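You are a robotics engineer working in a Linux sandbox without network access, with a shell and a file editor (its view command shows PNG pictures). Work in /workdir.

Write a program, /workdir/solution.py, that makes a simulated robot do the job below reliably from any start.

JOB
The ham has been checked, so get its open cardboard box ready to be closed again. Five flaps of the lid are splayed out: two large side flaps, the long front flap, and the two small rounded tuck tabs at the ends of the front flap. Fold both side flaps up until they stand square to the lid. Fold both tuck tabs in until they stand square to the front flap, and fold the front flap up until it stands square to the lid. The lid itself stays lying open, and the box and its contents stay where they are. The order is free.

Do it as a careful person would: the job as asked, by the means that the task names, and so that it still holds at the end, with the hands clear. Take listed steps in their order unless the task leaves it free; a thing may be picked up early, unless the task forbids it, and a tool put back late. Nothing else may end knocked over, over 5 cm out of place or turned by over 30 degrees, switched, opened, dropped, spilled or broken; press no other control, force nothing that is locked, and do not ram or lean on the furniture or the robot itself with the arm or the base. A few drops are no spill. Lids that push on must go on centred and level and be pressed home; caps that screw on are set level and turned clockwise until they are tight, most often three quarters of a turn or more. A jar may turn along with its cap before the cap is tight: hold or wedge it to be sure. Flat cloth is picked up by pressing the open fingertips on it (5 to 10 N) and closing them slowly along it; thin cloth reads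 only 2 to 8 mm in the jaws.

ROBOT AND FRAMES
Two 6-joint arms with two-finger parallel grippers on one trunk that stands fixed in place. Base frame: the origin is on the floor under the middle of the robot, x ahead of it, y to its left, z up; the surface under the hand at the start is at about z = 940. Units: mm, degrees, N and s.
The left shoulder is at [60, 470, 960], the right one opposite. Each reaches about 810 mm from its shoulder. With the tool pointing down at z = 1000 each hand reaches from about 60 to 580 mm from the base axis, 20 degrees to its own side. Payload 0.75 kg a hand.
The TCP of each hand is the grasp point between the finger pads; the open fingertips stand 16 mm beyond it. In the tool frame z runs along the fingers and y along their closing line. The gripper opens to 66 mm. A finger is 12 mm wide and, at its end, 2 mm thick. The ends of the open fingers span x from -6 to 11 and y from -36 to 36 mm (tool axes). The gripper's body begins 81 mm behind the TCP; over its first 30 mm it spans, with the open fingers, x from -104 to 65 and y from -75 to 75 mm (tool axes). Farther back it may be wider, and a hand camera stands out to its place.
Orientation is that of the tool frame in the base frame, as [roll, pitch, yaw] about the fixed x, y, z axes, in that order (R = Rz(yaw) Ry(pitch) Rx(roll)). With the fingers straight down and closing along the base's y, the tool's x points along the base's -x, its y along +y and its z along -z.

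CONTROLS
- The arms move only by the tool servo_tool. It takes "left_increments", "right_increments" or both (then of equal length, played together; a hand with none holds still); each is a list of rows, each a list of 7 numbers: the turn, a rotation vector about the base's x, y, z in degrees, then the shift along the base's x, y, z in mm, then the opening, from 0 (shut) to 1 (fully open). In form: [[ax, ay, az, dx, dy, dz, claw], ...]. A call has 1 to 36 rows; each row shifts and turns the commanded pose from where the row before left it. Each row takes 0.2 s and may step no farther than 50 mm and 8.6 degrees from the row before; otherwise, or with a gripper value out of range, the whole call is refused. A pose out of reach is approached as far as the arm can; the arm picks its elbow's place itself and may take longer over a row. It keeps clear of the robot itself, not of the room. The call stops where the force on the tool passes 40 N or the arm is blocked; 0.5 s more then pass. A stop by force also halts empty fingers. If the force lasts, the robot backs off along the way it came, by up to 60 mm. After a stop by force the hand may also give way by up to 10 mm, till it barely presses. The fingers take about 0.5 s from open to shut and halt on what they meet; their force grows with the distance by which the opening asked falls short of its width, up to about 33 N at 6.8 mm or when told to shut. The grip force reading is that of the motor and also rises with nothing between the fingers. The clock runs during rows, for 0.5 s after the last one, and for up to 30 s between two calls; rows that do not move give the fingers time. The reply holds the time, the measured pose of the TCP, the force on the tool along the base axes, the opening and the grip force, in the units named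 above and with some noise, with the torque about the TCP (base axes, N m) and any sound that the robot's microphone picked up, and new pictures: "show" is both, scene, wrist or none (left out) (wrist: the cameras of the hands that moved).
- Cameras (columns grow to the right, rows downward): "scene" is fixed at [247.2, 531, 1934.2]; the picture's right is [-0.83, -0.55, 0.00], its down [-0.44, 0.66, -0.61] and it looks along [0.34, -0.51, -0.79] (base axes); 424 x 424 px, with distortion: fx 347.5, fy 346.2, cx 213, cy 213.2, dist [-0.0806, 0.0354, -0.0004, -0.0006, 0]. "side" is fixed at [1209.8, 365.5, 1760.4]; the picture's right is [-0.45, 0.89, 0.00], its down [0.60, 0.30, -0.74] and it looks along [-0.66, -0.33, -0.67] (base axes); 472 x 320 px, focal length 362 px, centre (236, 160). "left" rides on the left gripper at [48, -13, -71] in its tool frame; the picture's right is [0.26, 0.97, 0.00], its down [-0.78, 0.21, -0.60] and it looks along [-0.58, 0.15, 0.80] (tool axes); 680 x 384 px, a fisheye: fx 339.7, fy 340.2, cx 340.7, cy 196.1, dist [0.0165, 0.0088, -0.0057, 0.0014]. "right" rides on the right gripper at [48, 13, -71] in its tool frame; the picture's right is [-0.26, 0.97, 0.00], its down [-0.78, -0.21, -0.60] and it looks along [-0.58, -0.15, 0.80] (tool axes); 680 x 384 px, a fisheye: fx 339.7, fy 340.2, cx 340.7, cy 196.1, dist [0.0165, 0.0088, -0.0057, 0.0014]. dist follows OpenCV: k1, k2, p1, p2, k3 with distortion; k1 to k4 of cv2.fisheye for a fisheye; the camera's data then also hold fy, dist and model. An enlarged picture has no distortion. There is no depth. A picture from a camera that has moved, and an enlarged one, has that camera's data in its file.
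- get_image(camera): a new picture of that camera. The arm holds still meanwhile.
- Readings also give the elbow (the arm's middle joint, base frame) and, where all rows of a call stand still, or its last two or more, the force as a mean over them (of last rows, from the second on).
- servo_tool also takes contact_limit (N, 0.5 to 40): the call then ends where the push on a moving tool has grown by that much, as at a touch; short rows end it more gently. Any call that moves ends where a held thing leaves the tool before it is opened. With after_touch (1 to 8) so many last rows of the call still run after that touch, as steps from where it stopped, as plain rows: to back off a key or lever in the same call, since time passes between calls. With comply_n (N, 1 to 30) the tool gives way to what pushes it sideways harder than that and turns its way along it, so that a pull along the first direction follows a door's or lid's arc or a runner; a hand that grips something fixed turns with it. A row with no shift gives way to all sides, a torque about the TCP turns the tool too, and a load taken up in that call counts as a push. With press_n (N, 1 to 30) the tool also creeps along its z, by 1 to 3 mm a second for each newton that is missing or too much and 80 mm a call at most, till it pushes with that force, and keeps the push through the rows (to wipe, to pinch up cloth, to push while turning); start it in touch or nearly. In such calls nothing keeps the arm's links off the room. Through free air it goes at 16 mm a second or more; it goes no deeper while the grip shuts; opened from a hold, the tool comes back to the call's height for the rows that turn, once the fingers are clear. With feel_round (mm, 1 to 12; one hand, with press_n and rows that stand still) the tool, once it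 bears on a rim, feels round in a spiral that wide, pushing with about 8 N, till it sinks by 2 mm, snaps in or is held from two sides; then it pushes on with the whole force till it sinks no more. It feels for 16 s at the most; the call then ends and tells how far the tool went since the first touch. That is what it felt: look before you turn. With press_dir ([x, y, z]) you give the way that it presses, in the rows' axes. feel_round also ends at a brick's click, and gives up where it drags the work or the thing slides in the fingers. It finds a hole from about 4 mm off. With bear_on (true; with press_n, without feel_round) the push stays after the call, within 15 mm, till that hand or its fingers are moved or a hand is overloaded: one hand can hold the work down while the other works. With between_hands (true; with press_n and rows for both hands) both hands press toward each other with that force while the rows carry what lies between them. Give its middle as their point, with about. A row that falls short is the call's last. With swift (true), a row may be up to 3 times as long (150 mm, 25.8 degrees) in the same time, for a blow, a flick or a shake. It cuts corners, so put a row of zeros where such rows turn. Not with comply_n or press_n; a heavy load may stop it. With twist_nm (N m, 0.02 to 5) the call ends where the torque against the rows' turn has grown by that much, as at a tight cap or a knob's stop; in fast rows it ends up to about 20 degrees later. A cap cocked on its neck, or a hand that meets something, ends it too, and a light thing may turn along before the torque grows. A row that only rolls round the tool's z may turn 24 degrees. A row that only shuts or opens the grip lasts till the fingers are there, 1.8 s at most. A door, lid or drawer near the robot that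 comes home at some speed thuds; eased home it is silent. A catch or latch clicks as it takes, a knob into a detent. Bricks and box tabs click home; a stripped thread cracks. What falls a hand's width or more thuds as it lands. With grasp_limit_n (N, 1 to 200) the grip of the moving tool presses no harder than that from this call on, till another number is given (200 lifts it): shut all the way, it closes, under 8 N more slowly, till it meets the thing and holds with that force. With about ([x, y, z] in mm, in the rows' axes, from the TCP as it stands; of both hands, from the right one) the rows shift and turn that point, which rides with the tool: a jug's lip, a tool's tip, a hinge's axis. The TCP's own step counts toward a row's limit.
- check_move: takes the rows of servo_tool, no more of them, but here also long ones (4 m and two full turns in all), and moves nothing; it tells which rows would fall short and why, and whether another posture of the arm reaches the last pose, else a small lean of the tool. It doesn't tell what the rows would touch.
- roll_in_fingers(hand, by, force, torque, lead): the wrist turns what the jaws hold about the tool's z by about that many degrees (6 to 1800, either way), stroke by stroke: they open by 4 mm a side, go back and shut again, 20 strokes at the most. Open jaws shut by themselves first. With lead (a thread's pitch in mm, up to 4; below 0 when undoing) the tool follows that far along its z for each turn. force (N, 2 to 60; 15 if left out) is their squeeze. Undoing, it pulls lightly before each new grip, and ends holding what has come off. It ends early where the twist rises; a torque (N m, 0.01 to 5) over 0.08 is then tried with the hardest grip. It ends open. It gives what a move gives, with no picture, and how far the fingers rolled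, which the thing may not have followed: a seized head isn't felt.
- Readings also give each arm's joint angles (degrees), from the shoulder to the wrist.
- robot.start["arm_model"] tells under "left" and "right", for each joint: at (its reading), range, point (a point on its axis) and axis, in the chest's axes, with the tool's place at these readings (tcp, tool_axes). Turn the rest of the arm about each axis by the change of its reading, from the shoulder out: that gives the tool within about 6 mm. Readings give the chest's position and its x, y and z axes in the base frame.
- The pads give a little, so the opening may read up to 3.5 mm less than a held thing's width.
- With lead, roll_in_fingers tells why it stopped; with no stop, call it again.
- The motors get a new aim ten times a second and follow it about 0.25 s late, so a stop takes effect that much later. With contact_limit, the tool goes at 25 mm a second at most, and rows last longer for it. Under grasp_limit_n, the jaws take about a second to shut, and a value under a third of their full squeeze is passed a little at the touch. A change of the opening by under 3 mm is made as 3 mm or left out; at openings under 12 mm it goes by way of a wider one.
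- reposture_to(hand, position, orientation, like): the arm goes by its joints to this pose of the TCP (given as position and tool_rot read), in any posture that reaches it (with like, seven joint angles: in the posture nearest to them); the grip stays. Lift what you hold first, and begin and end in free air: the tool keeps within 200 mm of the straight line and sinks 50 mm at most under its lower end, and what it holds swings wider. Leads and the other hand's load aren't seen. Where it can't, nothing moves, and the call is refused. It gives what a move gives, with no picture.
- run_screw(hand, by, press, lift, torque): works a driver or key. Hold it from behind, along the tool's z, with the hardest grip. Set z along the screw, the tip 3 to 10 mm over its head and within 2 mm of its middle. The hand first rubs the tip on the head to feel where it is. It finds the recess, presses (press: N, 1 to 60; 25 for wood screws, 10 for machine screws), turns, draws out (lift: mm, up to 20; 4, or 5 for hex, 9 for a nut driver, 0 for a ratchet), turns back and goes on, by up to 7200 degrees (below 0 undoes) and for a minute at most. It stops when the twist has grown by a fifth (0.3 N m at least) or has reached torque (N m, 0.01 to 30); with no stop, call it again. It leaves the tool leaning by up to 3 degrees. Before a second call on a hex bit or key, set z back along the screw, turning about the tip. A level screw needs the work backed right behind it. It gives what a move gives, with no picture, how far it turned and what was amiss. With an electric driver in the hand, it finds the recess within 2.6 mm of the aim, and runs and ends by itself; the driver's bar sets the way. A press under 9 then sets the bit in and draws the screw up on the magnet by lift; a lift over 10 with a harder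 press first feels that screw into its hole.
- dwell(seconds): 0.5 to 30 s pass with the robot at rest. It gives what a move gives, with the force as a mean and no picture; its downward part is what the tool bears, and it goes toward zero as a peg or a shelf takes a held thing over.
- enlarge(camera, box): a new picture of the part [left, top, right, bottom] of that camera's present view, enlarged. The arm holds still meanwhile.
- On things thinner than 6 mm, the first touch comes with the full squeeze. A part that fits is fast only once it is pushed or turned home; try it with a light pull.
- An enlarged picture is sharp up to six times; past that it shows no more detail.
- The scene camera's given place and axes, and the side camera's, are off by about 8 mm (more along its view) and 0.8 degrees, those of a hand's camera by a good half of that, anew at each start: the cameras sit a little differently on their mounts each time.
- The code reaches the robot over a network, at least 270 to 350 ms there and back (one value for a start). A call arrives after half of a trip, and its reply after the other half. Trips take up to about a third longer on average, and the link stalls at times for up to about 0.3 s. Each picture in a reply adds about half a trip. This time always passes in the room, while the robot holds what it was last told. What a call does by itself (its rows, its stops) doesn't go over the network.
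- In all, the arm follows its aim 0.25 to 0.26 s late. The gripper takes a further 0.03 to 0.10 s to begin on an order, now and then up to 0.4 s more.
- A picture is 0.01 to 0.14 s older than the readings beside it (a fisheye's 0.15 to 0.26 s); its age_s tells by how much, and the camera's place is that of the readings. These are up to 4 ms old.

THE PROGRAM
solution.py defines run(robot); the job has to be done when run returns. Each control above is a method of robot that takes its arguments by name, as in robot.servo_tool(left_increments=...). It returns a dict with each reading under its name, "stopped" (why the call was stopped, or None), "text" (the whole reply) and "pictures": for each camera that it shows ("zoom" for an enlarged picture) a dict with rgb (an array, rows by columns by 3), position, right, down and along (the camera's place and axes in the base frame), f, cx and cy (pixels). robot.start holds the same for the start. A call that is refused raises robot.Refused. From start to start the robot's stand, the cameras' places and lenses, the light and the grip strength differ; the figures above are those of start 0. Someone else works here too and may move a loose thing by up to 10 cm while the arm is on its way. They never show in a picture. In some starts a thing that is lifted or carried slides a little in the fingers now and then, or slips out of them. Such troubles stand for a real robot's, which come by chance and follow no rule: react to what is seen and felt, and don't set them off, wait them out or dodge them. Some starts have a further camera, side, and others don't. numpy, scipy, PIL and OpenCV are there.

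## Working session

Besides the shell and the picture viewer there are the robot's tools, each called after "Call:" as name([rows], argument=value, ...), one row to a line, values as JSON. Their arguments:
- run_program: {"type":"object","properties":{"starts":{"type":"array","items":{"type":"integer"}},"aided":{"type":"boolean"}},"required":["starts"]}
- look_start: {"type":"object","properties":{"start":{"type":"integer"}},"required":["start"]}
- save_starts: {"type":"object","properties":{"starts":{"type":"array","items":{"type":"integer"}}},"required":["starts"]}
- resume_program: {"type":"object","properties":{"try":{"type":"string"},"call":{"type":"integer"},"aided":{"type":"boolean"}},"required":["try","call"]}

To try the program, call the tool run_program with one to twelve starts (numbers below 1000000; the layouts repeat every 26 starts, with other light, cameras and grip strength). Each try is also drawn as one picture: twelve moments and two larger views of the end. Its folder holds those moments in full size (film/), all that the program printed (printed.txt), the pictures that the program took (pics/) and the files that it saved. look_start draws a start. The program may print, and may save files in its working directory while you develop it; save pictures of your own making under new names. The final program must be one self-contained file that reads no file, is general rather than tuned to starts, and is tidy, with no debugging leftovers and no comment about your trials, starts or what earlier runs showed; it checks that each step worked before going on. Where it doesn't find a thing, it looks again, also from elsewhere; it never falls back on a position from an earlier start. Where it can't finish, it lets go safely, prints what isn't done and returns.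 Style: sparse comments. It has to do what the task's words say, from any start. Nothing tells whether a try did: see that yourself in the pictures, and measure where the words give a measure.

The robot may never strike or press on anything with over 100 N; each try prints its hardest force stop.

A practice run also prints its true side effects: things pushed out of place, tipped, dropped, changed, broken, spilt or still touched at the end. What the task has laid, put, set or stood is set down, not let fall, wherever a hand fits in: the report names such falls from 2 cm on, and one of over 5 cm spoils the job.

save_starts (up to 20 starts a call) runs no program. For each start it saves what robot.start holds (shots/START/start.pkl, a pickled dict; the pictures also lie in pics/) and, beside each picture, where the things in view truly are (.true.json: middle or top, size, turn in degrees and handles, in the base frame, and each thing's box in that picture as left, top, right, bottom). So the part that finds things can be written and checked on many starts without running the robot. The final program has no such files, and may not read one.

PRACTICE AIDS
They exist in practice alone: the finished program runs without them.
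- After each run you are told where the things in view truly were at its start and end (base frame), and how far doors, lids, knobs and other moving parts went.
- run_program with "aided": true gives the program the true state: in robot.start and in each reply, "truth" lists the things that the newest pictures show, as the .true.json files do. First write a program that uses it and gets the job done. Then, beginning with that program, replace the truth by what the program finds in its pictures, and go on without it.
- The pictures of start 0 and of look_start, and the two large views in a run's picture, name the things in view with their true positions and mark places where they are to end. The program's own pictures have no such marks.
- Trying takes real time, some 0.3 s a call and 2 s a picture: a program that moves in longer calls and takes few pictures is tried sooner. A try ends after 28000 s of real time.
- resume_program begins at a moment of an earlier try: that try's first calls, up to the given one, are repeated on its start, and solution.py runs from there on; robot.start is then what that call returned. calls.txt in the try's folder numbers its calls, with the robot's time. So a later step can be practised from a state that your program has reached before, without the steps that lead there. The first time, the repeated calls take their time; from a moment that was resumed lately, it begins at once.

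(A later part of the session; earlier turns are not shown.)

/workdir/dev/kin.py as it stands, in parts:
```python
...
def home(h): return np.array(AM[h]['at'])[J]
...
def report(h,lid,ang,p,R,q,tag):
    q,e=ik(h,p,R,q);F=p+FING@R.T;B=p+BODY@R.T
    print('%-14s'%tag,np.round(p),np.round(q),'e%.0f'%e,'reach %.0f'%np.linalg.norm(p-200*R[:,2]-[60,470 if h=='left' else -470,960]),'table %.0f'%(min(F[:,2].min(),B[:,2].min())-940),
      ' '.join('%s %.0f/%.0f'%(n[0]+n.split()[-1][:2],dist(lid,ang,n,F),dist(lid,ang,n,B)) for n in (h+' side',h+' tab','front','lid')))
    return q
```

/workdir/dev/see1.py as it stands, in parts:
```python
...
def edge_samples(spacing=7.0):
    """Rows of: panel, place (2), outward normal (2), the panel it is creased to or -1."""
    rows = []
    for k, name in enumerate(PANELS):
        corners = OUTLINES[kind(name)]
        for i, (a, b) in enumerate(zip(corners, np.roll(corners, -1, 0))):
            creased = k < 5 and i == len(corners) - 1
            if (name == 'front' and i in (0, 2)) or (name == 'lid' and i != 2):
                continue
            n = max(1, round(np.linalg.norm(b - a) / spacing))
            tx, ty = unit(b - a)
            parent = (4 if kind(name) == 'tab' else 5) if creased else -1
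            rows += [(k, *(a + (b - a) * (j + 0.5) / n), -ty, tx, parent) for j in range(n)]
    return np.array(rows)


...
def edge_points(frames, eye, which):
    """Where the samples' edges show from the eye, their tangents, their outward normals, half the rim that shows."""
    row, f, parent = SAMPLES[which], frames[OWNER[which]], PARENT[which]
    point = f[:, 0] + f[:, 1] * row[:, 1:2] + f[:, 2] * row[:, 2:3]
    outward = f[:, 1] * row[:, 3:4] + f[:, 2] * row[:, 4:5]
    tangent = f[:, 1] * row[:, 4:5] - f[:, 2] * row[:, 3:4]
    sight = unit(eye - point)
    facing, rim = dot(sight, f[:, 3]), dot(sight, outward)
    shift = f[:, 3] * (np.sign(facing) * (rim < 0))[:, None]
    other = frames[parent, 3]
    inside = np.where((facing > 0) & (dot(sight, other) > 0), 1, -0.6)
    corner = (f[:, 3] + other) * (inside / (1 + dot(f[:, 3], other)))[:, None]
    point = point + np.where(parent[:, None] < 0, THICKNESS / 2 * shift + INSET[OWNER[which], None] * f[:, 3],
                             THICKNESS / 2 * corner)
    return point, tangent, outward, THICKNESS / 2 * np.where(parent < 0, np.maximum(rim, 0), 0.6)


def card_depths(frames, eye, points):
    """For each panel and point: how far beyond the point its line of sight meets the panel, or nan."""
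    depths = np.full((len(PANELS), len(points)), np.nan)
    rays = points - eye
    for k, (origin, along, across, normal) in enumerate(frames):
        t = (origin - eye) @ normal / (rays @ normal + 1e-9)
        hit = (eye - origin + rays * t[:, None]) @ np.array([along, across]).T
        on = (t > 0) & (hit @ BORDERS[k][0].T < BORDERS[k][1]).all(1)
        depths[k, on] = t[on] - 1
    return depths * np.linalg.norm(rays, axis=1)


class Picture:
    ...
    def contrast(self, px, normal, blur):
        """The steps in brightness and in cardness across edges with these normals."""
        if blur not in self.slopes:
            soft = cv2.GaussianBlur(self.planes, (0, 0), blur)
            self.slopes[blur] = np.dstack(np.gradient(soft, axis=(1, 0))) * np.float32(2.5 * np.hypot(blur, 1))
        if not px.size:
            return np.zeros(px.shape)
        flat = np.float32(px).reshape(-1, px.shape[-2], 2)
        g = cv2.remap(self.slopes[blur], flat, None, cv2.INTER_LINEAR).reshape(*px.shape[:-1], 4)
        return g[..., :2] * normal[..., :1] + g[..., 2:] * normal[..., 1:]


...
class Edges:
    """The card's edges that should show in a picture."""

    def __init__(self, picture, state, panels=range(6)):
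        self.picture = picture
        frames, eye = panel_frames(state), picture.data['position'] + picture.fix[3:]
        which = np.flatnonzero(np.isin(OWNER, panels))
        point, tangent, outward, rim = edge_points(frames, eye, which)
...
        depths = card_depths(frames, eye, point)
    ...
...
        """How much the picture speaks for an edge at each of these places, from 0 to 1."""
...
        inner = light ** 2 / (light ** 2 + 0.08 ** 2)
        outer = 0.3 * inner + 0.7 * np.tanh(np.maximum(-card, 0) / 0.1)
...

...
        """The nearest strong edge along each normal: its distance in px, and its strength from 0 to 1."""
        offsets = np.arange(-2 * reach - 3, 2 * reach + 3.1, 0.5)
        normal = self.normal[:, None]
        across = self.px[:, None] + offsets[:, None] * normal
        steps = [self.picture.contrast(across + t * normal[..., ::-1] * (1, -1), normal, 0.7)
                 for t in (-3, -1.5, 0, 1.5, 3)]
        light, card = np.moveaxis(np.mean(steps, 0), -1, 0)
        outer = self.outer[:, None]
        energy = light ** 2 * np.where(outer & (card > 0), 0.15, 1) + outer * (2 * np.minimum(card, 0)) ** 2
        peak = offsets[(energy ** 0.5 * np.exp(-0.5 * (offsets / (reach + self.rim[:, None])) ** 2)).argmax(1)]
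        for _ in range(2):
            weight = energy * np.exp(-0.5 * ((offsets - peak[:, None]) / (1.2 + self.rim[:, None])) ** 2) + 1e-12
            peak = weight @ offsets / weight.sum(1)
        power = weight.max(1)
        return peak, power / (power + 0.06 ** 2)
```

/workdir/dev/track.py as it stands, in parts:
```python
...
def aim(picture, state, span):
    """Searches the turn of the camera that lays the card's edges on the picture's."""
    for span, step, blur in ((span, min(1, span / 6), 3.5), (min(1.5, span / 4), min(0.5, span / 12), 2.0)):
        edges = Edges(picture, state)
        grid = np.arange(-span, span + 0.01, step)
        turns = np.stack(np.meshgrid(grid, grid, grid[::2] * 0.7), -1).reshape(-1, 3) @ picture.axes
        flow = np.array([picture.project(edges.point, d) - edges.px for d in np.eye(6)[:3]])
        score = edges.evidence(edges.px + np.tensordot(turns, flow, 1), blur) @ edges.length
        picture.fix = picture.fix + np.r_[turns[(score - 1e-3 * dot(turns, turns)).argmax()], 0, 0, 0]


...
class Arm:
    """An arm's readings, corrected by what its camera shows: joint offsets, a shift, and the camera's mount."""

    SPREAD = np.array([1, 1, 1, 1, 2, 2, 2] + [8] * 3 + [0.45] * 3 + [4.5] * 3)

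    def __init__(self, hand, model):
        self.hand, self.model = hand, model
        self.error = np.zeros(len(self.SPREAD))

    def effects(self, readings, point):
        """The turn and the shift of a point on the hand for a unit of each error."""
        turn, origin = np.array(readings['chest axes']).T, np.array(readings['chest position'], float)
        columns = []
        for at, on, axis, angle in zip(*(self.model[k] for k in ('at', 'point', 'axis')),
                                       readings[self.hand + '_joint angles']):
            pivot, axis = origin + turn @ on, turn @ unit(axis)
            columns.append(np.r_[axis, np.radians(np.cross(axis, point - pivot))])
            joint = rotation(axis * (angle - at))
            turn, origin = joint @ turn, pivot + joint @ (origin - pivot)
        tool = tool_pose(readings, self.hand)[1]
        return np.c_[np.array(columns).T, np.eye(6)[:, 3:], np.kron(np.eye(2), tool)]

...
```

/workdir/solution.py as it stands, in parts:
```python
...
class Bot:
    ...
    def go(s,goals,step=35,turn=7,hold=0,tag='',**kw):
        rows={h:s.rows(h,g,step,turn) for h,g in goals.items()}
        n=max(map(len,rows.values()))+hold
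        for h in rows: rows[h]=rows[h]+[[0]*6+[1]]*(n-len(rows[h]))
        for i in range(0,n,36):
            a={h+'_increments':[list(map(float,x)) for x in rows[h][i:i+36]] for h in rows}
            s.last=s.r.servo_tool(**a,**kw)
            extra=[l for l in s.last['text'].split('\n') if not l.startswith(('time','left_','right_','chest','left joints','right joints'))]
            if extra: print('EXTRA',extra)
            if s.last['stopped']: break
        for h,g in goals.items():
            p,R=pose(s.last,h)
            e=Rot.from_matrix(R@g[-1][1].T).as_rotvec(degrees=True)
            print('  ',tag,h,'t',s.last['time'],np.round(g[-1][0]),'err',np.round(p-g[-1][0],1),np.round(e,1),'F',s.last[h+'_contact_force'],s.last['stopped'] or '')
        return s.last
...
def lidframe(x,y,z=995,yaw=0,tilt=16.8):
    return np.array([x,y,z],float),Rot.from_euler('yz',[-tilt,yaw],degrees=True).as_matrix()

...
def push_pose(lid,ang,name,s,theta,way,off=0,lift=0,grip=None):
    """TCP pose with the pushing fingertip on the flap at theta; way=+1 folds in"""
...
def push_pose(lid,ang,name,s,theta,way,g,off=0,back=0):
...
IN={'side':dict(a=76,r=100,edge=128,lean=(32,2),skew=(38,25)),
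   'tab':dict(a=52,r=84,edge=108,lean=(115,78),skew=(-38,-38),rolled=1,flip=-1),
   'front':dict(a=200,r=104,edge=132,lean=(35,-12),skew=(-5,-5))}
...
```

View /workdir/tmp/a.png

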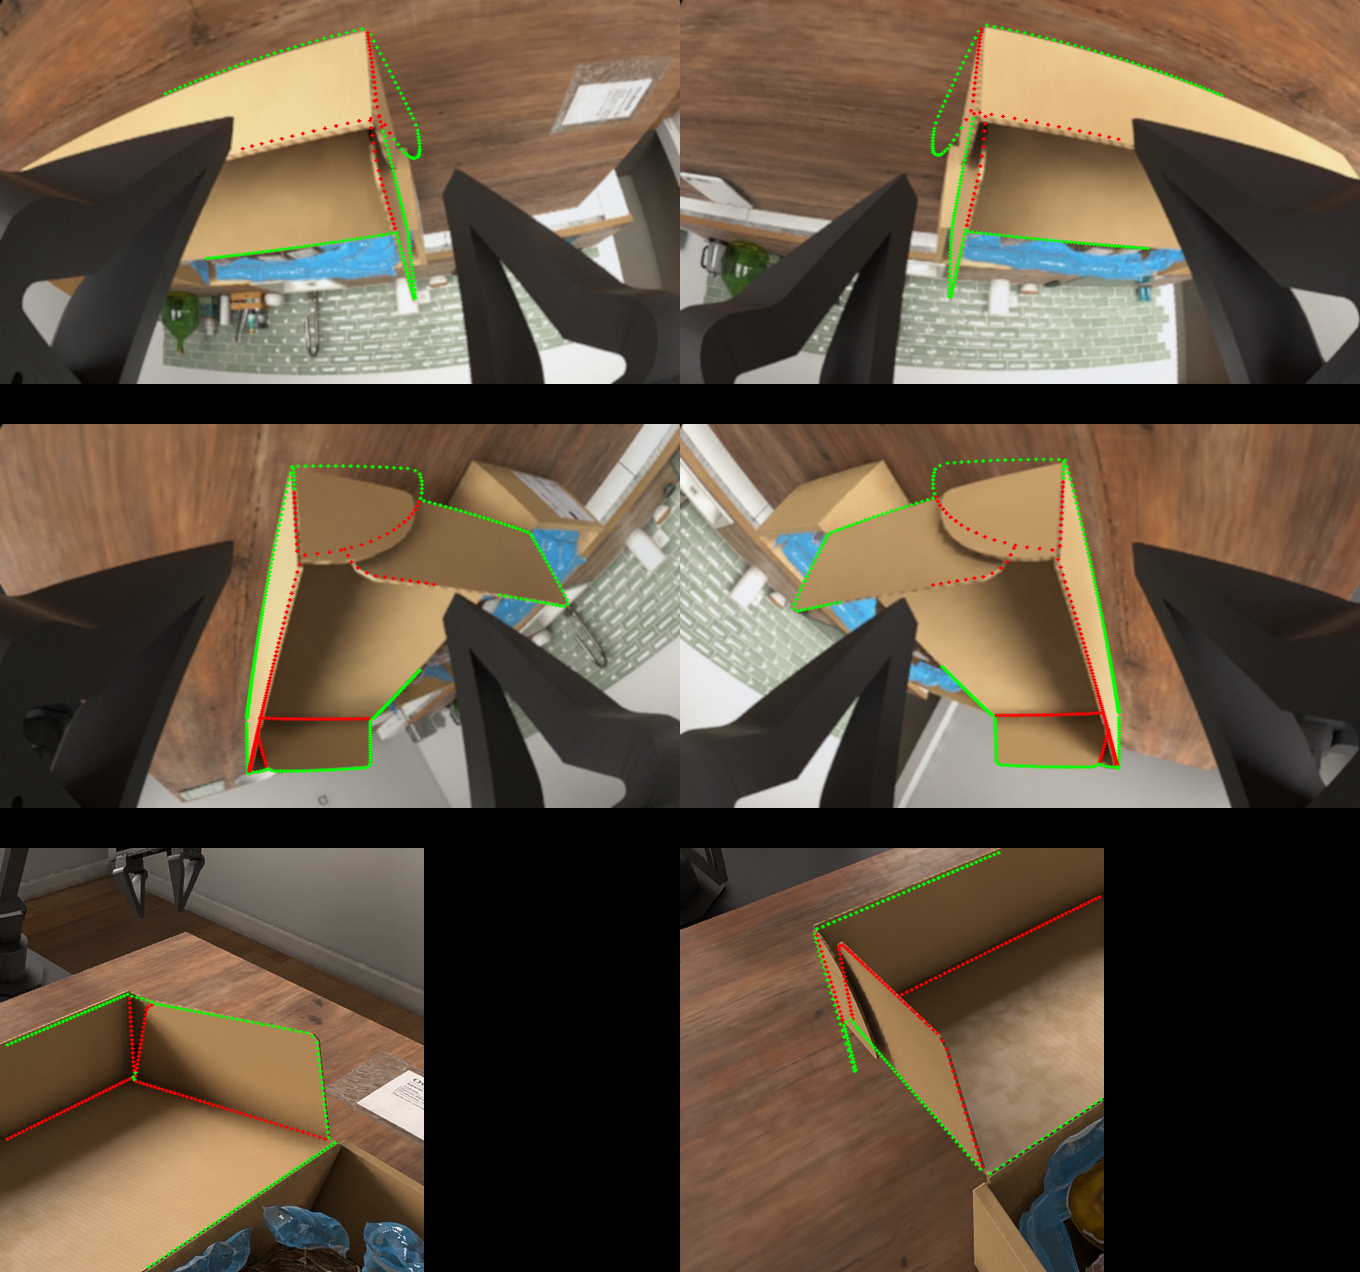

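```bash
cd /workdir/dev && python -c "
import pickle
S=pickle.load(open('../shots/3/start.pkl','rb'))
for k,v in S['arm_model']['left'].items(): print(k,v)
print(S['chest position'],S['chest axes'],S.keys());print({k:(type(v),v if k!='rgb' else 0) for k,v in S['pictures']['left'].items()})
"; cat see1.py | sed -n 1,60p
```

```text
at [0.09, -19.33, 0.0, 90.81, -0.05, 108.88, 0.1]
range [[-175.0, 175.0], [-104.0, 70.0], [0.0, 0.0], [2.0, 178.0], [-175.0, 175.0], [-105.0, 126.0], [-175.0, 175.0]]
point [[60.0, 470.0, -48.0], [60.0, 470.0, 0.0], [60.0, 470.0, 0.0], [16.9, 470.1, 302.8], [206.5, 469.8, 366.3], [301.3, 469.6, 398.1], [300.7, 469.7, 293.3]]
axis [[0.0, 0.0, -1.0], [0.0015, 1.0, 0.0], [0.0, 0.0, 0.0], [0.0015, 1.0, 0.0], [-0.9482, 0.0014, -0.3176], [0.0012, 1.0, 0.0008], [0.0062, -0.0008, 1.0]]
slides [False, False, False, False, False, False, False]
tcp [300.2, 469.8, 198.3]
tool_axes [[-1.0, -0.0013, 0.0054], [-0.0013, 1.0, 0.0009], [-0.0054, 0.0008, -1.0]]
[-0.1, 0.0, 960.0] [[1.0, 0.0, 0.0], [0.0, 1.0, 0.0], [0.0, 0.0, 1.0]] dict_keys(['stopped', 'text', 'time', 'left_position', 'left_tool_rot', 'left_contact_force', 'left_ft_torque', 'left_finger_gap', 'left_gripper_force', 'left_joint angles', 'left_elbow', 'right_position', 'right_tool_rot', 'right_contact_force', 'right_ft_torque', 'right_finger_gap', 'right_gripper_force', 'right_joint angles', 'right_elbow', 'chest position', 'chest axes', 'pictures', 'arm_model'])
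{'position': (<class 'numpy.ndarray'>, array([ 254.4,  457. , 1229.7])), 'right': (<class 'numpy.ndarray'>, array([-0.2593,  0.9658,  0.0024])), 'down': (<class 'numpy.ndarray'>, array([0.7779, 0.2074, 0.5933])), 'along': (<class 'numpy.ndarray'>, array([ 0.5725,  0.1558, -0.805 ])), 'f': (<class 'float'>, 339.7), 'cx': (<class 'float'>, 340.7), 'cy': (<class 'float'>, 196.1), 'fy': (<class 'float'>, 340.2), 'dist': (<class 'numpy.ndarray'>, array([ 0.0165,  0.0088, -0.0057,  0.0014])), 'model': (<class 'str'>, 'fisheye'), 'age_s': (<class 'float'>, 0.179), 'rgb': (<class 'numpy.ndarray'>, 0)}
from itertools import product

import cv2
import numpy as np
from scipy.spatial.transform import Rotation

# The lid's frame: origin in the middle of the front flap's crease, U toward the
# box, V along that crease to the left, N out of the lid's inner face.
# A flap's angle is 0 where it stands square and positive where it splays out.
U, V, N = np.eye(3)
HANDS = {'left': 1, 'right': -1}
FLAPS = ['left side', 'right side', 'left tab', 'right tab', 'front']
PANELS = FLAPS + ['lid']
SIDES, TABS, FRONT, LID = (0, 1), (2, 3), 4, 5
THICKNESS = 3.0
LID_DEPTH = 312.3
SIDE_CREASE, TAB_CREASE = 299.0, 310.5
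RIM_HEIGHT = 940.0 + 145.0
SPLAYED = [60.0, 60.0, 60.0, 60.0, 69.0]
LID_SLOPE = 16.8
OUTLINES = {
    'side': np.array([(12, 0), (42, 119.5), (54, 127.4), (275.5, 127.5), (283.4, 121.3), (303.6, 0)]),
    'tab': np.array([(8, 0), (9, 109), (15.7, 115.2), (35, 111.6), (56.2, 104.4), (74, 94.6),
                     (90.3, 82), (105, 66), (117.5, 45.8), (125, 24), (127.6, 0)]),
    'front': np.array([(-310, 0), (-310, 131.3), (310, 131.3), (310, 0)]),
    'lid': np.array([(0, -300), (0, 300), (311.7, 300), (311.7, -300)]),
}
INSET = np.array([0, 0, 0, 0, 1.2, 0.5])  # of each panel's middle plane from its crease
# State of the card: the lid hinge's middle, the box's yaw, the lid's slope, the flaps' angles.
PLACE, SLOPE, ANGLE = slice(0, 4), 4, 5


def kind(name):
    return name.split()[-1]


def unit(v):
    v = np.asarray(v, float)
    return v / (np.linalg.norm(v, axis=-1, keepdims=True) + 1e-9)


def dot(a, b):
    return (a * b).sum(-1)


def rotation(vector):
    return cv2.Rodrigues(np.radians(vector))[0]


def lid_frame(state):
    y, s = np.radians(state[3:5])
    u = np.array([np.cos(y) * np.cos(s), np.sin(y) * np.cos(s), np.sin(s)])
    v = np.array([-np.sin(y), np.cos(y), 0])
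    n = np.array([-np.cos(y) * np.sin(s), -np.sin(y) * np.sin(s), np.cos(s)])
    return state[:3] - LID_DEPTH * u, np.array([u, v, n])


def panel_frames(state):
    """For each panel: a point of its crease, the crease's way, the way across the panel, its inner normal."""
    def flap(point, along, out, up, angle):
```

```bash
cd /workdir && cp solution.py dev/aided_e7_solution.py && cat > dev/final.py <<'E'
"""Folds the five flaps of an open cardboard box's lid square by pushing each round its crease with a fingertip.

A model of the lid is fitted to the edges in the pictures before and after every push.
"""
from itertools import product

import cv2
import numpy as np
from scipy.spatial.transform import Rotation

HANDS = {'left': 1, 'right': -1}
PANELS = ['left side flap', 'right side flap', 'left tuck tab', 'right tuck tab', 'front flap', 'lid']
KINDS = ['side', 'side', 'tab', 'tab', 'front', 'lid']
SIDES, TABS, FRONT, LID = (0, 1), (2, 3), 4, 5

# The card's state: the middle of the lid's hinge, the box's yaw, the lid's slope, the five flaps' angles.
# A flap's angle is 0 where it stands square and positive where it splays out.
PLACE, SLOPE, ANGLE = slice(0, 4), 4, 5
SPLAYED = np.array([0, 0, 1085, 0, 16.8, 60, 60, 60, 60, 69])
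ROUGH, KNOWN = (30, 30, 10, 5), (1, 1, 1, 0.1)  # spreads of the place
THICKNESS, LID_DEPTH, SIDE_CREASE, TAB_CREASE = 3.0, 312.3, 299.0, 310.5
INSETS = np.array([0, 0, 0, 0, 1.2, 0.5])  # of each panel's middle plane from its crease
OUTLINES = {  # along and across the crease
    'side': np.array([(12, 0), (42, 119.5), (54, 127.4), (275.5, 127.5), (283.4, 121.3), (303.6, 0)]),
    'tab': np.array([(8, 0), (9, 109), (15.7, 115.2), (35, 111.6), (56.2, 104.4), (74, 94.6),
                     (90.3, 82), (105, 66), (117.5, 45.8), (125, 24), (127.6, 0)]),
    'front': np.array([(-310, 0), (-310, 131.3), (310, 131.3), (310, 0)]),
    'lid': np.array([(0, -300), (0, 300), (311.7, 300), (311.7, -300)]),
}

INWARD, OUTWARD = 1, -1
PUSHES = {  # the fingertip's place along and across the crease; the fingers' lean and skew at 0 and at 60 degrees
    ('side', INWARD): (76, 100, (32, 2), (38, 25)),
    ('side', OUTWARD): (100, 108, (0, 0), (40, 40)),
    ('tab', INWARD): (52, 84, (115, 78), (-38, -38)),
    ('front', INWARD): (200, 104, (35, -12), (-5, -5)),
    ('front', OUTWARD): (220, 110, (-22, -22), (-15, -15)),
}
# The left hand's place from the middle of the front crease, and its z and x axes; the right hand mirrors it.
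HOVER = ((-75, 385, 210), (0.5, -0.22, -0.84), (-0.1, 1, 0))
USUAL_VIEWS = [((-120, 310, 205), (0.52, -0.15, -0.84), (-1, 0.5, 0)), HOVER]
OTHER_VIEWS = [((-170, 400, 215), (0.6, -0.3, -0.74), (-0.6, 1, 0)),
               ((-40, 480, 190), (0.4, -0.45, -0.8), (0.2, 1, 0))]
SURVEY = ((330, 420, 1270), (0.2, -0.15, -0.95), (-1, 0.6, 0))  # from the base's origin
SHOULDER, WRIST, REACH = np.array([60, 470, 960]), 200, 580

TARGET = 0.4  # degrees, a little short of square
SHORT, OVER, TOLERANCE = 1.6, -3.0, 5.0
LID_LIFT = 2.0
STILL = [0, 0, 0, 0, 0, 0, 1]


class Unfinished(Exception):
    pass


def unit(v):
    v = np.asarray(v, float)
    return v / (np.linalg.norm(v, axis=-1, keepdims=True) + 1e-9)


def dot(a, b):
    return (a * b).sum(-1)


def rotation(vector):
    return cv2.Rodrigues(np.radians(vector))[0]


def changed(state, index, value):
    state = state.copy()
    state[index] = value
    return state


def tool_pose(readings, hand):
    turn = Rotation.from_euler('xyz', readings[hand + '_tool_rot'], degrees=True)
    return np.array(readings[hand + '_position'], float), turn.as_matrix()


# ---- The card ----

def lid_frame(state):
    """The middle of the front crease, and the lid's axes: toward the box, to the left, out of its inner face."""
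    y, s = np.radians(state[3:5])
    u = np.array([np.cos(y) * np.cos(s), np.sin(y) * np.cos(s), np.sin(s)])
    v = np.array([-np.sin(y), np.cos(y), 0])
    n = np.array([-np.cos(y) * np.sin(s), -np.sin(y) * np.sin(s), np.cos(s)])
    return state[:3] - LID_DEPTH * u, np.array([u, v, n])


def panel_frames(state):
    """For each panel: a point of its crease, the crease's way, the way across the panel, its inner normal."""
    def flap(point, along, out, up, angle):
        s, c = np.sin(np.radians(angle)), np.cos(np.radians(angle))
        return [point, along, out * s + up * c, up * s - out * c]
    origin, (u, v, n) = lid_frame(state)
    angles = state[ANGLE:]
    front = flap(origin, v, -u, n, angles[FRONT])
    sides = [flap(origin + s * SIDE_CREASE * v, u, s * v, n, angles[k]) for s, k in zip((1, -1), SIDES)]
    tabs = [flap(origin + s * TAB_CREASE * v, front[2], s * v, front[3], angles[k]) for s, k in zip((1, -1), TABS)]
    return np.array(sides + tabs + [front, [origin, u, v, n]])


def edge_samples(spacing=7.0):
    """Rows of: panel, place (2), outward normal (2), the panel it is creased to or -1."""
    rows = []
    for panel, kind in enumerate(KINDS):
        corners = OUTLINES[kind]
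        for i, (a, b) in enumerate(zip(corners, np.roll(corners, -1, 0))):
            if (panel == FRONT and i in (0, 2)) or (panel == LID and i != 2):
                continue  # these creases are sampled with the panel that hangs on them
            parent = (FRONT if panel in TABS else LID) if i == len(corners) - 1 else -1
            n = max(1, round(np.linalg.norm(b - a) / spacing))
            tx, ty = unit(b - a)
            rows += [(panel, *(a + (b - a) * (j + 0.5) / n), -ty, tx, parent) for j in range(n)]
    return np.array(rows)


def half_planes(corners):
    normals = unit(np.roll(corners, -1, 0) - corners)[:, ::-1] * (-1, 1)
    return normals, dot(normals, corners)


SAMPLES = edge_samples()
OWNER, PARENT = SAMPLES[:, 0].astype(int), SAMPLES[:, 5].astype(int)
BORDERS = [half_planes(OUTLINES[kind]) for kind in KINDS]


def edge_points(frames, eye, which):
    """Where the samples' edges show from the eye, their tangents, their outward normals, half the rim that shows."""
    row, f, parent = SAMPLES[which], frames[OWNER[which]], PARENT[which]
    point = f[:, 0] + f[:, 1] * row[:, 1:2] + f[:, 2] * row[:, 2:3]
    outward = f[:, 1] * row[:, 3:4] + f[:, 2] * row[:, 4:5]
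    tangent = f[:, 1] * row[:, 4:5] - f[:, 2] * row[:, 3:4]
    sight = unit(eye - point)
    facing, rim = dot(sight, f[:, 3]), dot(sight, outward)
    cut = f[:, 3] * (THICKNESS / 2 * np.sign(facing) * (rim < 0) + INSETS[OWNER[which]])[:, None]
    other = frames[parent, 3]
    inside = np.where((facing > 0) & (dot(sight, other) > 0), 1, -0.6)
    crease = (f[:, 3] + other) * (THICKNESS / 2 * inside / (1 + dot(f[:, 3], other)))[:, None]
    point = point + np.where(parent[:, None] < 0, cut, crease)
    return point, tangent, outward, THICKNESS / 2 * np.where(parent < 0, np.maximum(rim, 0), 0.6)


def card_depths(frames, eye, points):
    """For each panel and point: how far beyond the point its line of sight meets the panel, or nan."""
    depths = np.full((len(PANELS), len(points)), np.nan)
    rays = points - eye
    for k, ((origin, along, across, normal), (normals, limits)) in enumerate(zip(frames, BORDERS)):
        t = (origin - eye) @ normal / (rays @ normal + 1e-9)
        hit = (eye - origin + rays * t[:, None]) @ np.array([along, across]).T
        on = (t > 0) & (hit @ normals.T < limits).all(1)
        depths[k, on] = t[on] - 1
    return depths * np.linalg.norm(rays, axis=1)


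# ---- Seeing ----

class Picture:
    """A picture whose camera's pose is corrected by a fix: a turn (degrees) and a shift (mm)."""

    def __init__(self, data, camera, readings, fix, spread):
        self.data, self.camera, self.readings = data, camera, readings
        self.axes = np.array([data['right'], data['down'], data['along']], float)
        self.height, self.width = data['rgb'].shape[:2]
        r, g, b = np.moveaxis(np.log(data['rgb'].astype(np.float32) + 15), 2, 0)
        cardness = np.clip(np.minimum(2 * g - r - b, r - b - 0.15), -0.2, 0.4)
        self.planes, self.slopes = np.dstack([(r + g + b) / 3, cardness]), {}
        self.fix, self.prior = fix, (fix, np.repeat(spread, 3))
        self.key = self if camera in HANDS else camera  # pictures of a fixed camera share their fix
        self.free = self.free_of_robot()

    def project(self, points, nudge=0):
        d, fix = self.data, self.fix + nudge
        q = (points - d['position'] - fix[3:]) @ rotation(fix[:3]) @ self.axes.T
        if d.get('model') == 'fisheye':
            r = np.hypot(q[..., 0], q[..., 1]) + 1e-9
            t = np.minimum(np.arctan2(r, q[..., 2]), 1.5)
            xy = q[..., :2] * (t * np.polyval([*d['dist'][3::-1], 1], t * t) / r)[..., None]
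        else:
            xy = q[..., :2] / np.maximum(q[..., 2:], 1)
            if 'dist' in d:
                k1, k2, _, _, k3 = d['dist']
                xy = xy * np.polyval([k3, k2, k1, 1], np.minimum(dot(xy, xy), 1.5))[..., None]
        return xy * (d['f'], d.get('fy', d['f'])) + (d['cx'], d['cy'])

    def free_of_robot(self):
        free = np.zeros((self.height, self.width), np.uint8)
        free[3:-3, 3:-3] = 1
        for hand in HANDS:
            tcp, tool = tool_pose(self.readings, hand)
            if hand == self.camera:
                for s in (1, -1):
                    tip = [(x, s * y, 18) for x in (-8, 12) for y in (30, 38)]
                    root = [(x, s * y, -52) for x in (-32, 32) for y in (31, 58)]
                    corners = self.project(tcp + np.array(tip + root) @ tool.T, -self.fix)
                    cv2.fillConvexPoly(free, cv2.convexHull(np.int32(corners)), 0)
                continue
            wrist = tcp - WRIST * tool[:, 2]
            for a, b, radius in ((tcp, tcp - 80 * tool[:, 2], 55), (tcp - 90 * tool[:, 2], wrist, 85),
                                 (wrist, np.array(self.readings[hand + '_elbow']), 50)):
                for centre in np.linspace(a, b, 8):
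                    ray = centre - self.data['position']
                    if ray @ self.axes[2] > 150:
                        size = self.data['f'] * radius / np.linalg.norm(ray)
                        cv2.circle(free, tuple(map(int, self.project(centre))), int(size), 0, -1)
        return free

    def shows(self, px):
        x, y = np.int32(np.clip(px, 0, (self.width - 1, self.height - 1))).T
        return self.free[y, x].T > 0

    def contrast(self, px, normal, blur):
        """The steps in brightness and in cardness across edges with these normals."""
        if not px.size:
            return np.zeros(px.shape)
        if blur not in self.slopes:
            soft = cv2.GaussianBlur(self.planes, (0, 0), blur)
            self.slopes[blur] = np.dstack(np.gradient(soft, axis=(1, 0))) * np.float32(2.5 * np.hypot(blur, 1))
        flat = np.float32(px).reshape(-1, px.shape[-2], 2)
        g = cv2.remap(self.slopes[blur], flat, None, cv2.INTER_LINEAR).reshape(*px.shape[:-1], 4)
        return g[..., :2] * normal[..., :1] + g[..., 2:] * normal[..., 1:]


class Edges:
    """The card's edges that should show in a picture."""

    def __init__(self, picture, state, panels=range(len(PANELS))):
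        self.picture = picture
        frames, eye = panel_frames(state), picture.data['position'] + picture.fix[3:]
        which = np.flatnonzero(np.isin(OWNER, panels))
        point, tangent, outward, rim = edge_points(frames, eye, which)
        px = picture.project(point)
        depths = card_depths(frames, eye, point)
        depths[OWNER[which], np.arange(len(which))] = np.nan
        seen = picture.shows(px) & ~(depths < -5).any(0)
        self.which, point, tangent, outward, rim, self.px = (a[seen] for a in (which, point, tangent, outward, rim, px))
        aside = unit(np.cross(point - eye, tangent))
        aside *= np.where(dot(aside, outward) < 0, -1, 1)[:, None]
        step, move = (picture.project(point + way) - self.px for way in (tangent, aside))
        self.normal = unit(step)[:, ::-1] * (1, -1)
        self.normal *= np.sign(dot(self.normal, move))[:, None]
        self.point, self.rim = point, rim * dot(self.normal, move)
        self.length = np.minimum(np.linalg.norm(step, axis=1), 1)
        self.outer = np.isnan(card_depths(frames, eye, point + 5 * aside)).all(0)

    def evidence(self, px, blur):
        """How much the picture speaks for an edge at each of these places, from 0 to 1."""
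        light, card = np.moveaxis(self.picture.contrast(px, self.normal, blur), -1, 0)
        inner = light ** 2 / (light ** 2 + 0.08 ** 2)
        outer = 0.3 * inner + 0.7 * np.tanh(np.maximum(-card, 0) / 0.1)
        return np.where(self.outer, outer, 0.6 * inner) * self.picture.shows(px)

    def measure(self, reach):
        """The nearest strong edge along each normal: its distance in px, and its strength from 0 to 1."""
        offsets = np.arange(-2 * reach - 3, 2 * reach + 3.1, 0.5)
        normal, outer, rim = self.normal[:, None], self.outer[:, None], self.rim[:, None]
        across = self.px[:, None] + offsets[:, None] * normal
        steps = [self.picture.contrast(across + t * normal[..., ::-1] * (1, -1), normal, 0.7)
                 for t in (-3, -1.5, 0, 1.5, 3)]
        light, card = np.moveaxis(np.mean(steps, 0), -1, 0)
        energy = light ** 2 * np.where(outer & (card > 0), 0.15, 1) + outer * (2 * np.minimum(card, 0)) ** 2
        peak = offsets[(energy ** 0.5 * np.exp(-0.5 * (offsets / (reach + rim)) ** 2)).argmax(1)]
        for _ in range(2):
            weight = energy * np.exp(-0.5 * ((offsets - peak[:, None]) / (1.2 + rim)) ** 2) + 1e-12
            peak = weight @ offsets / weight.sum(1)
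        power = weight.max(1)
        return peak, power / (power + 0.06 ** 2)


class Fit:
    """Robust least squares over the card's state and the pictures' fixes."""

    def __init__(self, pictures, state, spread, reaches):
        leaders = {p.key: p for p in pictures}
        x = np.concatenate([state] + [p.fix for p in leaders.values()])
        priors = [(state, spread)] + [p.prior for p in leaders.values()]
        mean, spread = map(np.concatenate, zip(*priors))
        owns = [len(state) + 6 * list(leaders).index(p.key) + np.arange(6) for p in pictures]
        for reach in reaches:
            parts = [self.rows(p, x[:len(state)], own, len(x), reach) for p, own in zip(pictures, owns)]
            jacobian, offset, noise, strength, length, panel = map(np.concatenate, zip(*parts))
            step = np.zeros(len(x))
            for _ in range(4):
                miss = (offset - jacobian @ step) / (noise + 0.6 * reach)
                w = strength * length / 4 / noise ** 2 / (1 + miss ** 2) ** 2
                normal = jacobian.T @ (jacobian * w[:, None]) + np.diag(spread ** -2.0)
                step = np.linalg.solve(normal, jacobian.T @ (w * offset) + (mean - x) / spread ** 2)
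            x = x + step
            for picture, own in zip(pictures, owns):
                picture.fix = x[own]

        def share_found(groups, count):
            hits = strength * length * (abs(offset) < noise + 1)
            return np.bincount(groups, hits, count) / (np.bincount(groups, length, count) + 3)
        shares = share_found(np.repeat(range(len(parts)), [len(part[1]) for part in parts]), len(parts))
        self.matched = [p for p, share in zip(pictures, shares) if share > 0.6]
        self.found = share_found(panel, len(PANELS))
        self.state = x[:len(state)]
        self.doubt = np.sqrt(np.diag(np.linalg.inv(normal)))[SLOPE:len(state)]
        self.sure = self.found.min() > 0.55 and self.doubt.max() < 1.2

    @staticmethod
    def rows(picture, state, own, width, reach):
        edges = Edges(picture, state)
        offset, strength = edges.measure(reach)
        panel, places = OWNER[edges.which], np.c_[np.ones(len(offset)), SAMPLES[edges.which, 1:3]]
        moves = np.array([panel_frames(state + d) for d in 0.01 * np.eye(len(state))]) - panel_frames(state)
        px = [*picture.project(edges.point + (moves[:, panel, :3] * places[..., None]).sum(2))]
        px += [picture.project(edges.point, d) for d in 0.01 * np.eye(6)]
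        jacobian = np.zeros((len(offset), width))
        jacobian[:, np.r_[:len(state), own]] = dot(np.array(px) - edges.px, edges.normal).T / 0.01
        return jacobian, offset, np.hypot(0.7, edges.rim), strength, edges.length, panel


def search(picture, shape):
    """The place on the table where a card of this shape best suits the picture."""
    grid = np.arange(-70, 71, 14.0)
    shifts = np.stack(np.meshgrid(grid, grid, 0), -1).reshape(-1, 3)
    best, most = None, -1
    for x, y, yaw in product(range(680, 1200, 150), range(-225, 250, 150), range(-24, 25, 4)):
        state = changed(shape, PLACE, (x, y, shape[2], yaw))
        edges = Edges(picture, state)
        weights = edges.length * np.where(edges.outer, 1, 0.3)
        score = edges.evidence(picture.project(edges.point + shifts[:, None]), 3.5) @ weights
        if score.max() > most:
            state[:3] += shifts[score.argmax()]
            best, most = state, score.max()
    return best


def aim(picture, state, span):
    """Searches the turn of the camera that lays the card's edges on the picture's."""
    step = min(1, span / 8)
    for span, step, blur in ((span, step, 3.5), (1.5 * step, step / 2, 2.0)):
        edges = Edges(picture, state)
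        grid = np.arange(-span, span + 0.01, step)
        turns = np.stack(np.meshgrid(grid, grid, 0.7 * grid[::2]), -1).reshape(-1, 3) @ picture.axes
        flow = np.array([picture.project(edges.point, d) - edges.px for d in np.eye(6)[:3]])
        score = edges.evidence(edges.px + np.tensordot(turns, flow, 1), blur) @ edges.length
        picture.fix = picture.fix + np.r_[turns[(score - 1e-3 * dot(turns, turns)).argmax()], 0, 0, 0]


def align(pictures, state):
    """Brings a roughly known place and roughly known cameras into agreement."""
    for picture in pictures:
        aim(picture, state, 13 if picture.camera in HANDS else 3)
    return Fit(pictures, state, np.r_[ROUGH, 1, [3] * 5], (10, 8, 6, 4, 3, 2, 1.5, 1))


def scan(pictures, state, index, values, panels):
    """The state with the one of these values that best suits the pictures."""
    def score(value):
        views = [Edges(picture, changed(state, index, value), panels) for picture in pictures]
        return sum((e.evidence(e.px, 2.0) - 0.25) @ e.length for e in views) - 0.05 * abs(value - state[index])
    return changed(state, index, max(values, key=score))


def track(pictures, state, place_spread):
    """Fits the card to the pictures, wherever its hinges have got to."""
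    angles, fits = np.arange(-24, 100, 1.5), []
    state = scan(pictures, state, SLOPE, np.arange(-10, 24, 0.75), (*SIDES, LID))
    for _ in range(2):
        state = scan(pictures, state, ANGLE + FRONT, angles, (*TABS, FRONT))
        for flap in SIDES + TABS:
            state = scan(pictures, state, ANGLE + flap, angles, (flap,))
        fits.append(Fit(pictures, state, np.r_[place_spread, 5, [10] * 5], (6, 4, 3, 2, 1.5, 1, 1)))
        state = fits[-1].state
    return max(fits, key=lambda fit: fit.found.sum())


# ---- Poses of the hands ----

class Arm:
    """An arm's readings, corrected by what its camera shows: joint offsets, a shift, and the camera's mount."""

    SPREAD = np.array([1, 1, 1, 1, 2, 2, 2] + [8] * 3 + [0.45] * 3 + [4.5] * 3)

    def __init__(self, hand, model):
        self.hand, self.model = hand, model
        self.error = np.zeros(len(self.SPREAD))

    def effects(self, readings, point):
        """The turn and the shift of a point on the hand for a unit of each error."""
        turn, origin = np.array(readings['chest axes']).T, np.array(readings['chest position'], float)
        columns = []
        for at, on, axis, angle in zip(self.model['at'], self.model['point'], self.model['axis'],
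                                       readings[self.hand + '_joint angles']):
            pivot, axis = origin + turn @ on, turn @ unit(axis)
            columns.append(np.r_[axis, np.radians(np.cross(axis, point - pivot))])
            joint = rotation(axis * (angle - at))
            turn, origin = joint @ turn, pivot + joint @ (origin - pivot)
        tool = tool_pose(readings, self.hand)[1]
        return np.c_[np.array(columns).T, np.eye(6)[:, 3:], np.kron(np.eye(2), tool)]

    def pose(self, readings):
        tcp, tool = tool_pose(readings, self.hand)
        fix = self.effects(readings, tcp)[:, :-6] @ self.error[:-6]
        return tcp + fix[3:], rotation(fix[:3]) @ tool

    def camera_fix(self, data, readings):
        return self.effects(readings, data['position']) @ self.error

    def calibrate(self, pictures):
        weights = np.tile(np.repeat([1 / 0.3, 1 / 2.0], 3), len(pictures))
        a = np.vstack([self.effects(p.readings, p.data['position']) for p in pictures]) * weights[:, None]
        b = np.concatenate([p.fix for p in pictures]) * weights
        self.error = np.linalg.solve(a.T @ a + np.diag(self.SPREAD ** -2.0), a.T @ b)


def view_pose(view, hand, origin=0, yaw=0):
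    mirror = np.array([1, HANDS[hand], 1])
    offset, z, x = np.array(view) * mirror @ rotation((0, 0, yaw)).T
    z = unit(z)
    y = unit(np.cross(z, x))
    arm = origin + offset - WRIST * z - SHOULDER * mirror
    return origin + offset - arm * max(0, 1 - REACH / np.linalg.norm(arm)), np.column_stack([np.cross(y, z), y, z])


class Push:
    """The poses in which one fingertip of the open hand bears on a flap near its free edge."""

    def __init__(self, flap, way, hand):
        self.flap, self.way, self.hand = flap, way, hand
        self.sign = way * HANDS[hand] * (-1 if flap in SIDES else 1)
        self.fingertip = np.array([0, -33 * self.sign, 16])
        self.lead = 0  # how far beyond the flap the fingertip seems to be when it touches
        self.proven = False

    def contact(self, state, angle):
        """The fingertip's place, the way it pushes and the tool's axes, with the flap at this angle."""
        crease, along, across, inner = panel_frames(changed(state, ANGLE + self.flap, angle))[self.flap]
        if self.flap == FRONT:
            along = along * HANDS[self.hand]
        station, radius, *tilts = PUSHES[KINDS[self.flap], self.way]
        lean, skew = (np.radians(np.interp(angle, (0, 60), tilt)) for tilt in tilts)
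        normal = inner * self.way
        down = normal * np.sin(lean) - across * np.cos(lean)
        z = down * np.cos(skew) + along * np.sin(skew)
        if self.flap in TABS:
            y = self.sign * (down * np.sin(skew) - along * np.cos(skew))
        else:
            y = self.sign * (normal * np.cos(lean) + across * np.sin(lean))
        overhang = (OUTLINES[KINDS[self.flap]][:, 1].max() - radius) * np.tan(max(0, -lean))
        tip = crease + along * station + across * radius + normal * (self.lead - THICKNESS / 2 - overhang)
        return tip, normal, np.column_stack([np.cross(y, z), y, z])

    def pose(self, state, angle, gap=0, back=0):
        tip, normal, tool = self.contact(state, angle)
        return tip - gap * normal - back * tool[:, 2] - tool @ self.fingertip, tool

    def learn(self, state, reached):
        """Takes the lead from where the fingertip got to and where it left the flap."""
        tip, normal, _ = self.contact(state, state[ANGLE + self.flap])
        miss = (reached - tip) @ normal
        self.lead += np.clip(miss, -15, 8)
        self.proven = -15 < miss < 8


def press_pose(state, hand, height):
    """The sides of the open fingers lie across the front flap's top edge, or this high above it."""
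    u, _, n = lid_frame(state)[1]
    crease, along, across, _ = panel_frames(state)[FRONT]
    s, c = np.sin(np.radians(32)), np.cos(np.radians(32))
    z, x = u * c - n * s, -u * s - n * c
    edge = crease + along * HANDS[hand] * 200 + across * OUTLINES['front'][:, 1].max()
    return edge + height * n + 12 * z - 16 * x, np.column_stack([x, np.cross(z, x), z])


# ---- The job ----

class Job:
    def __init__(self, robot):
        self.robot, self.readings = robot, robot.start
        self.arms = {hand: Arm(hand, robot.start['arm_model'][hand]) for hand in HANDS}
        self.fixes = {camera: np.zeros(6) for camera in robot.start['pictures'] if camera not in HANDS}
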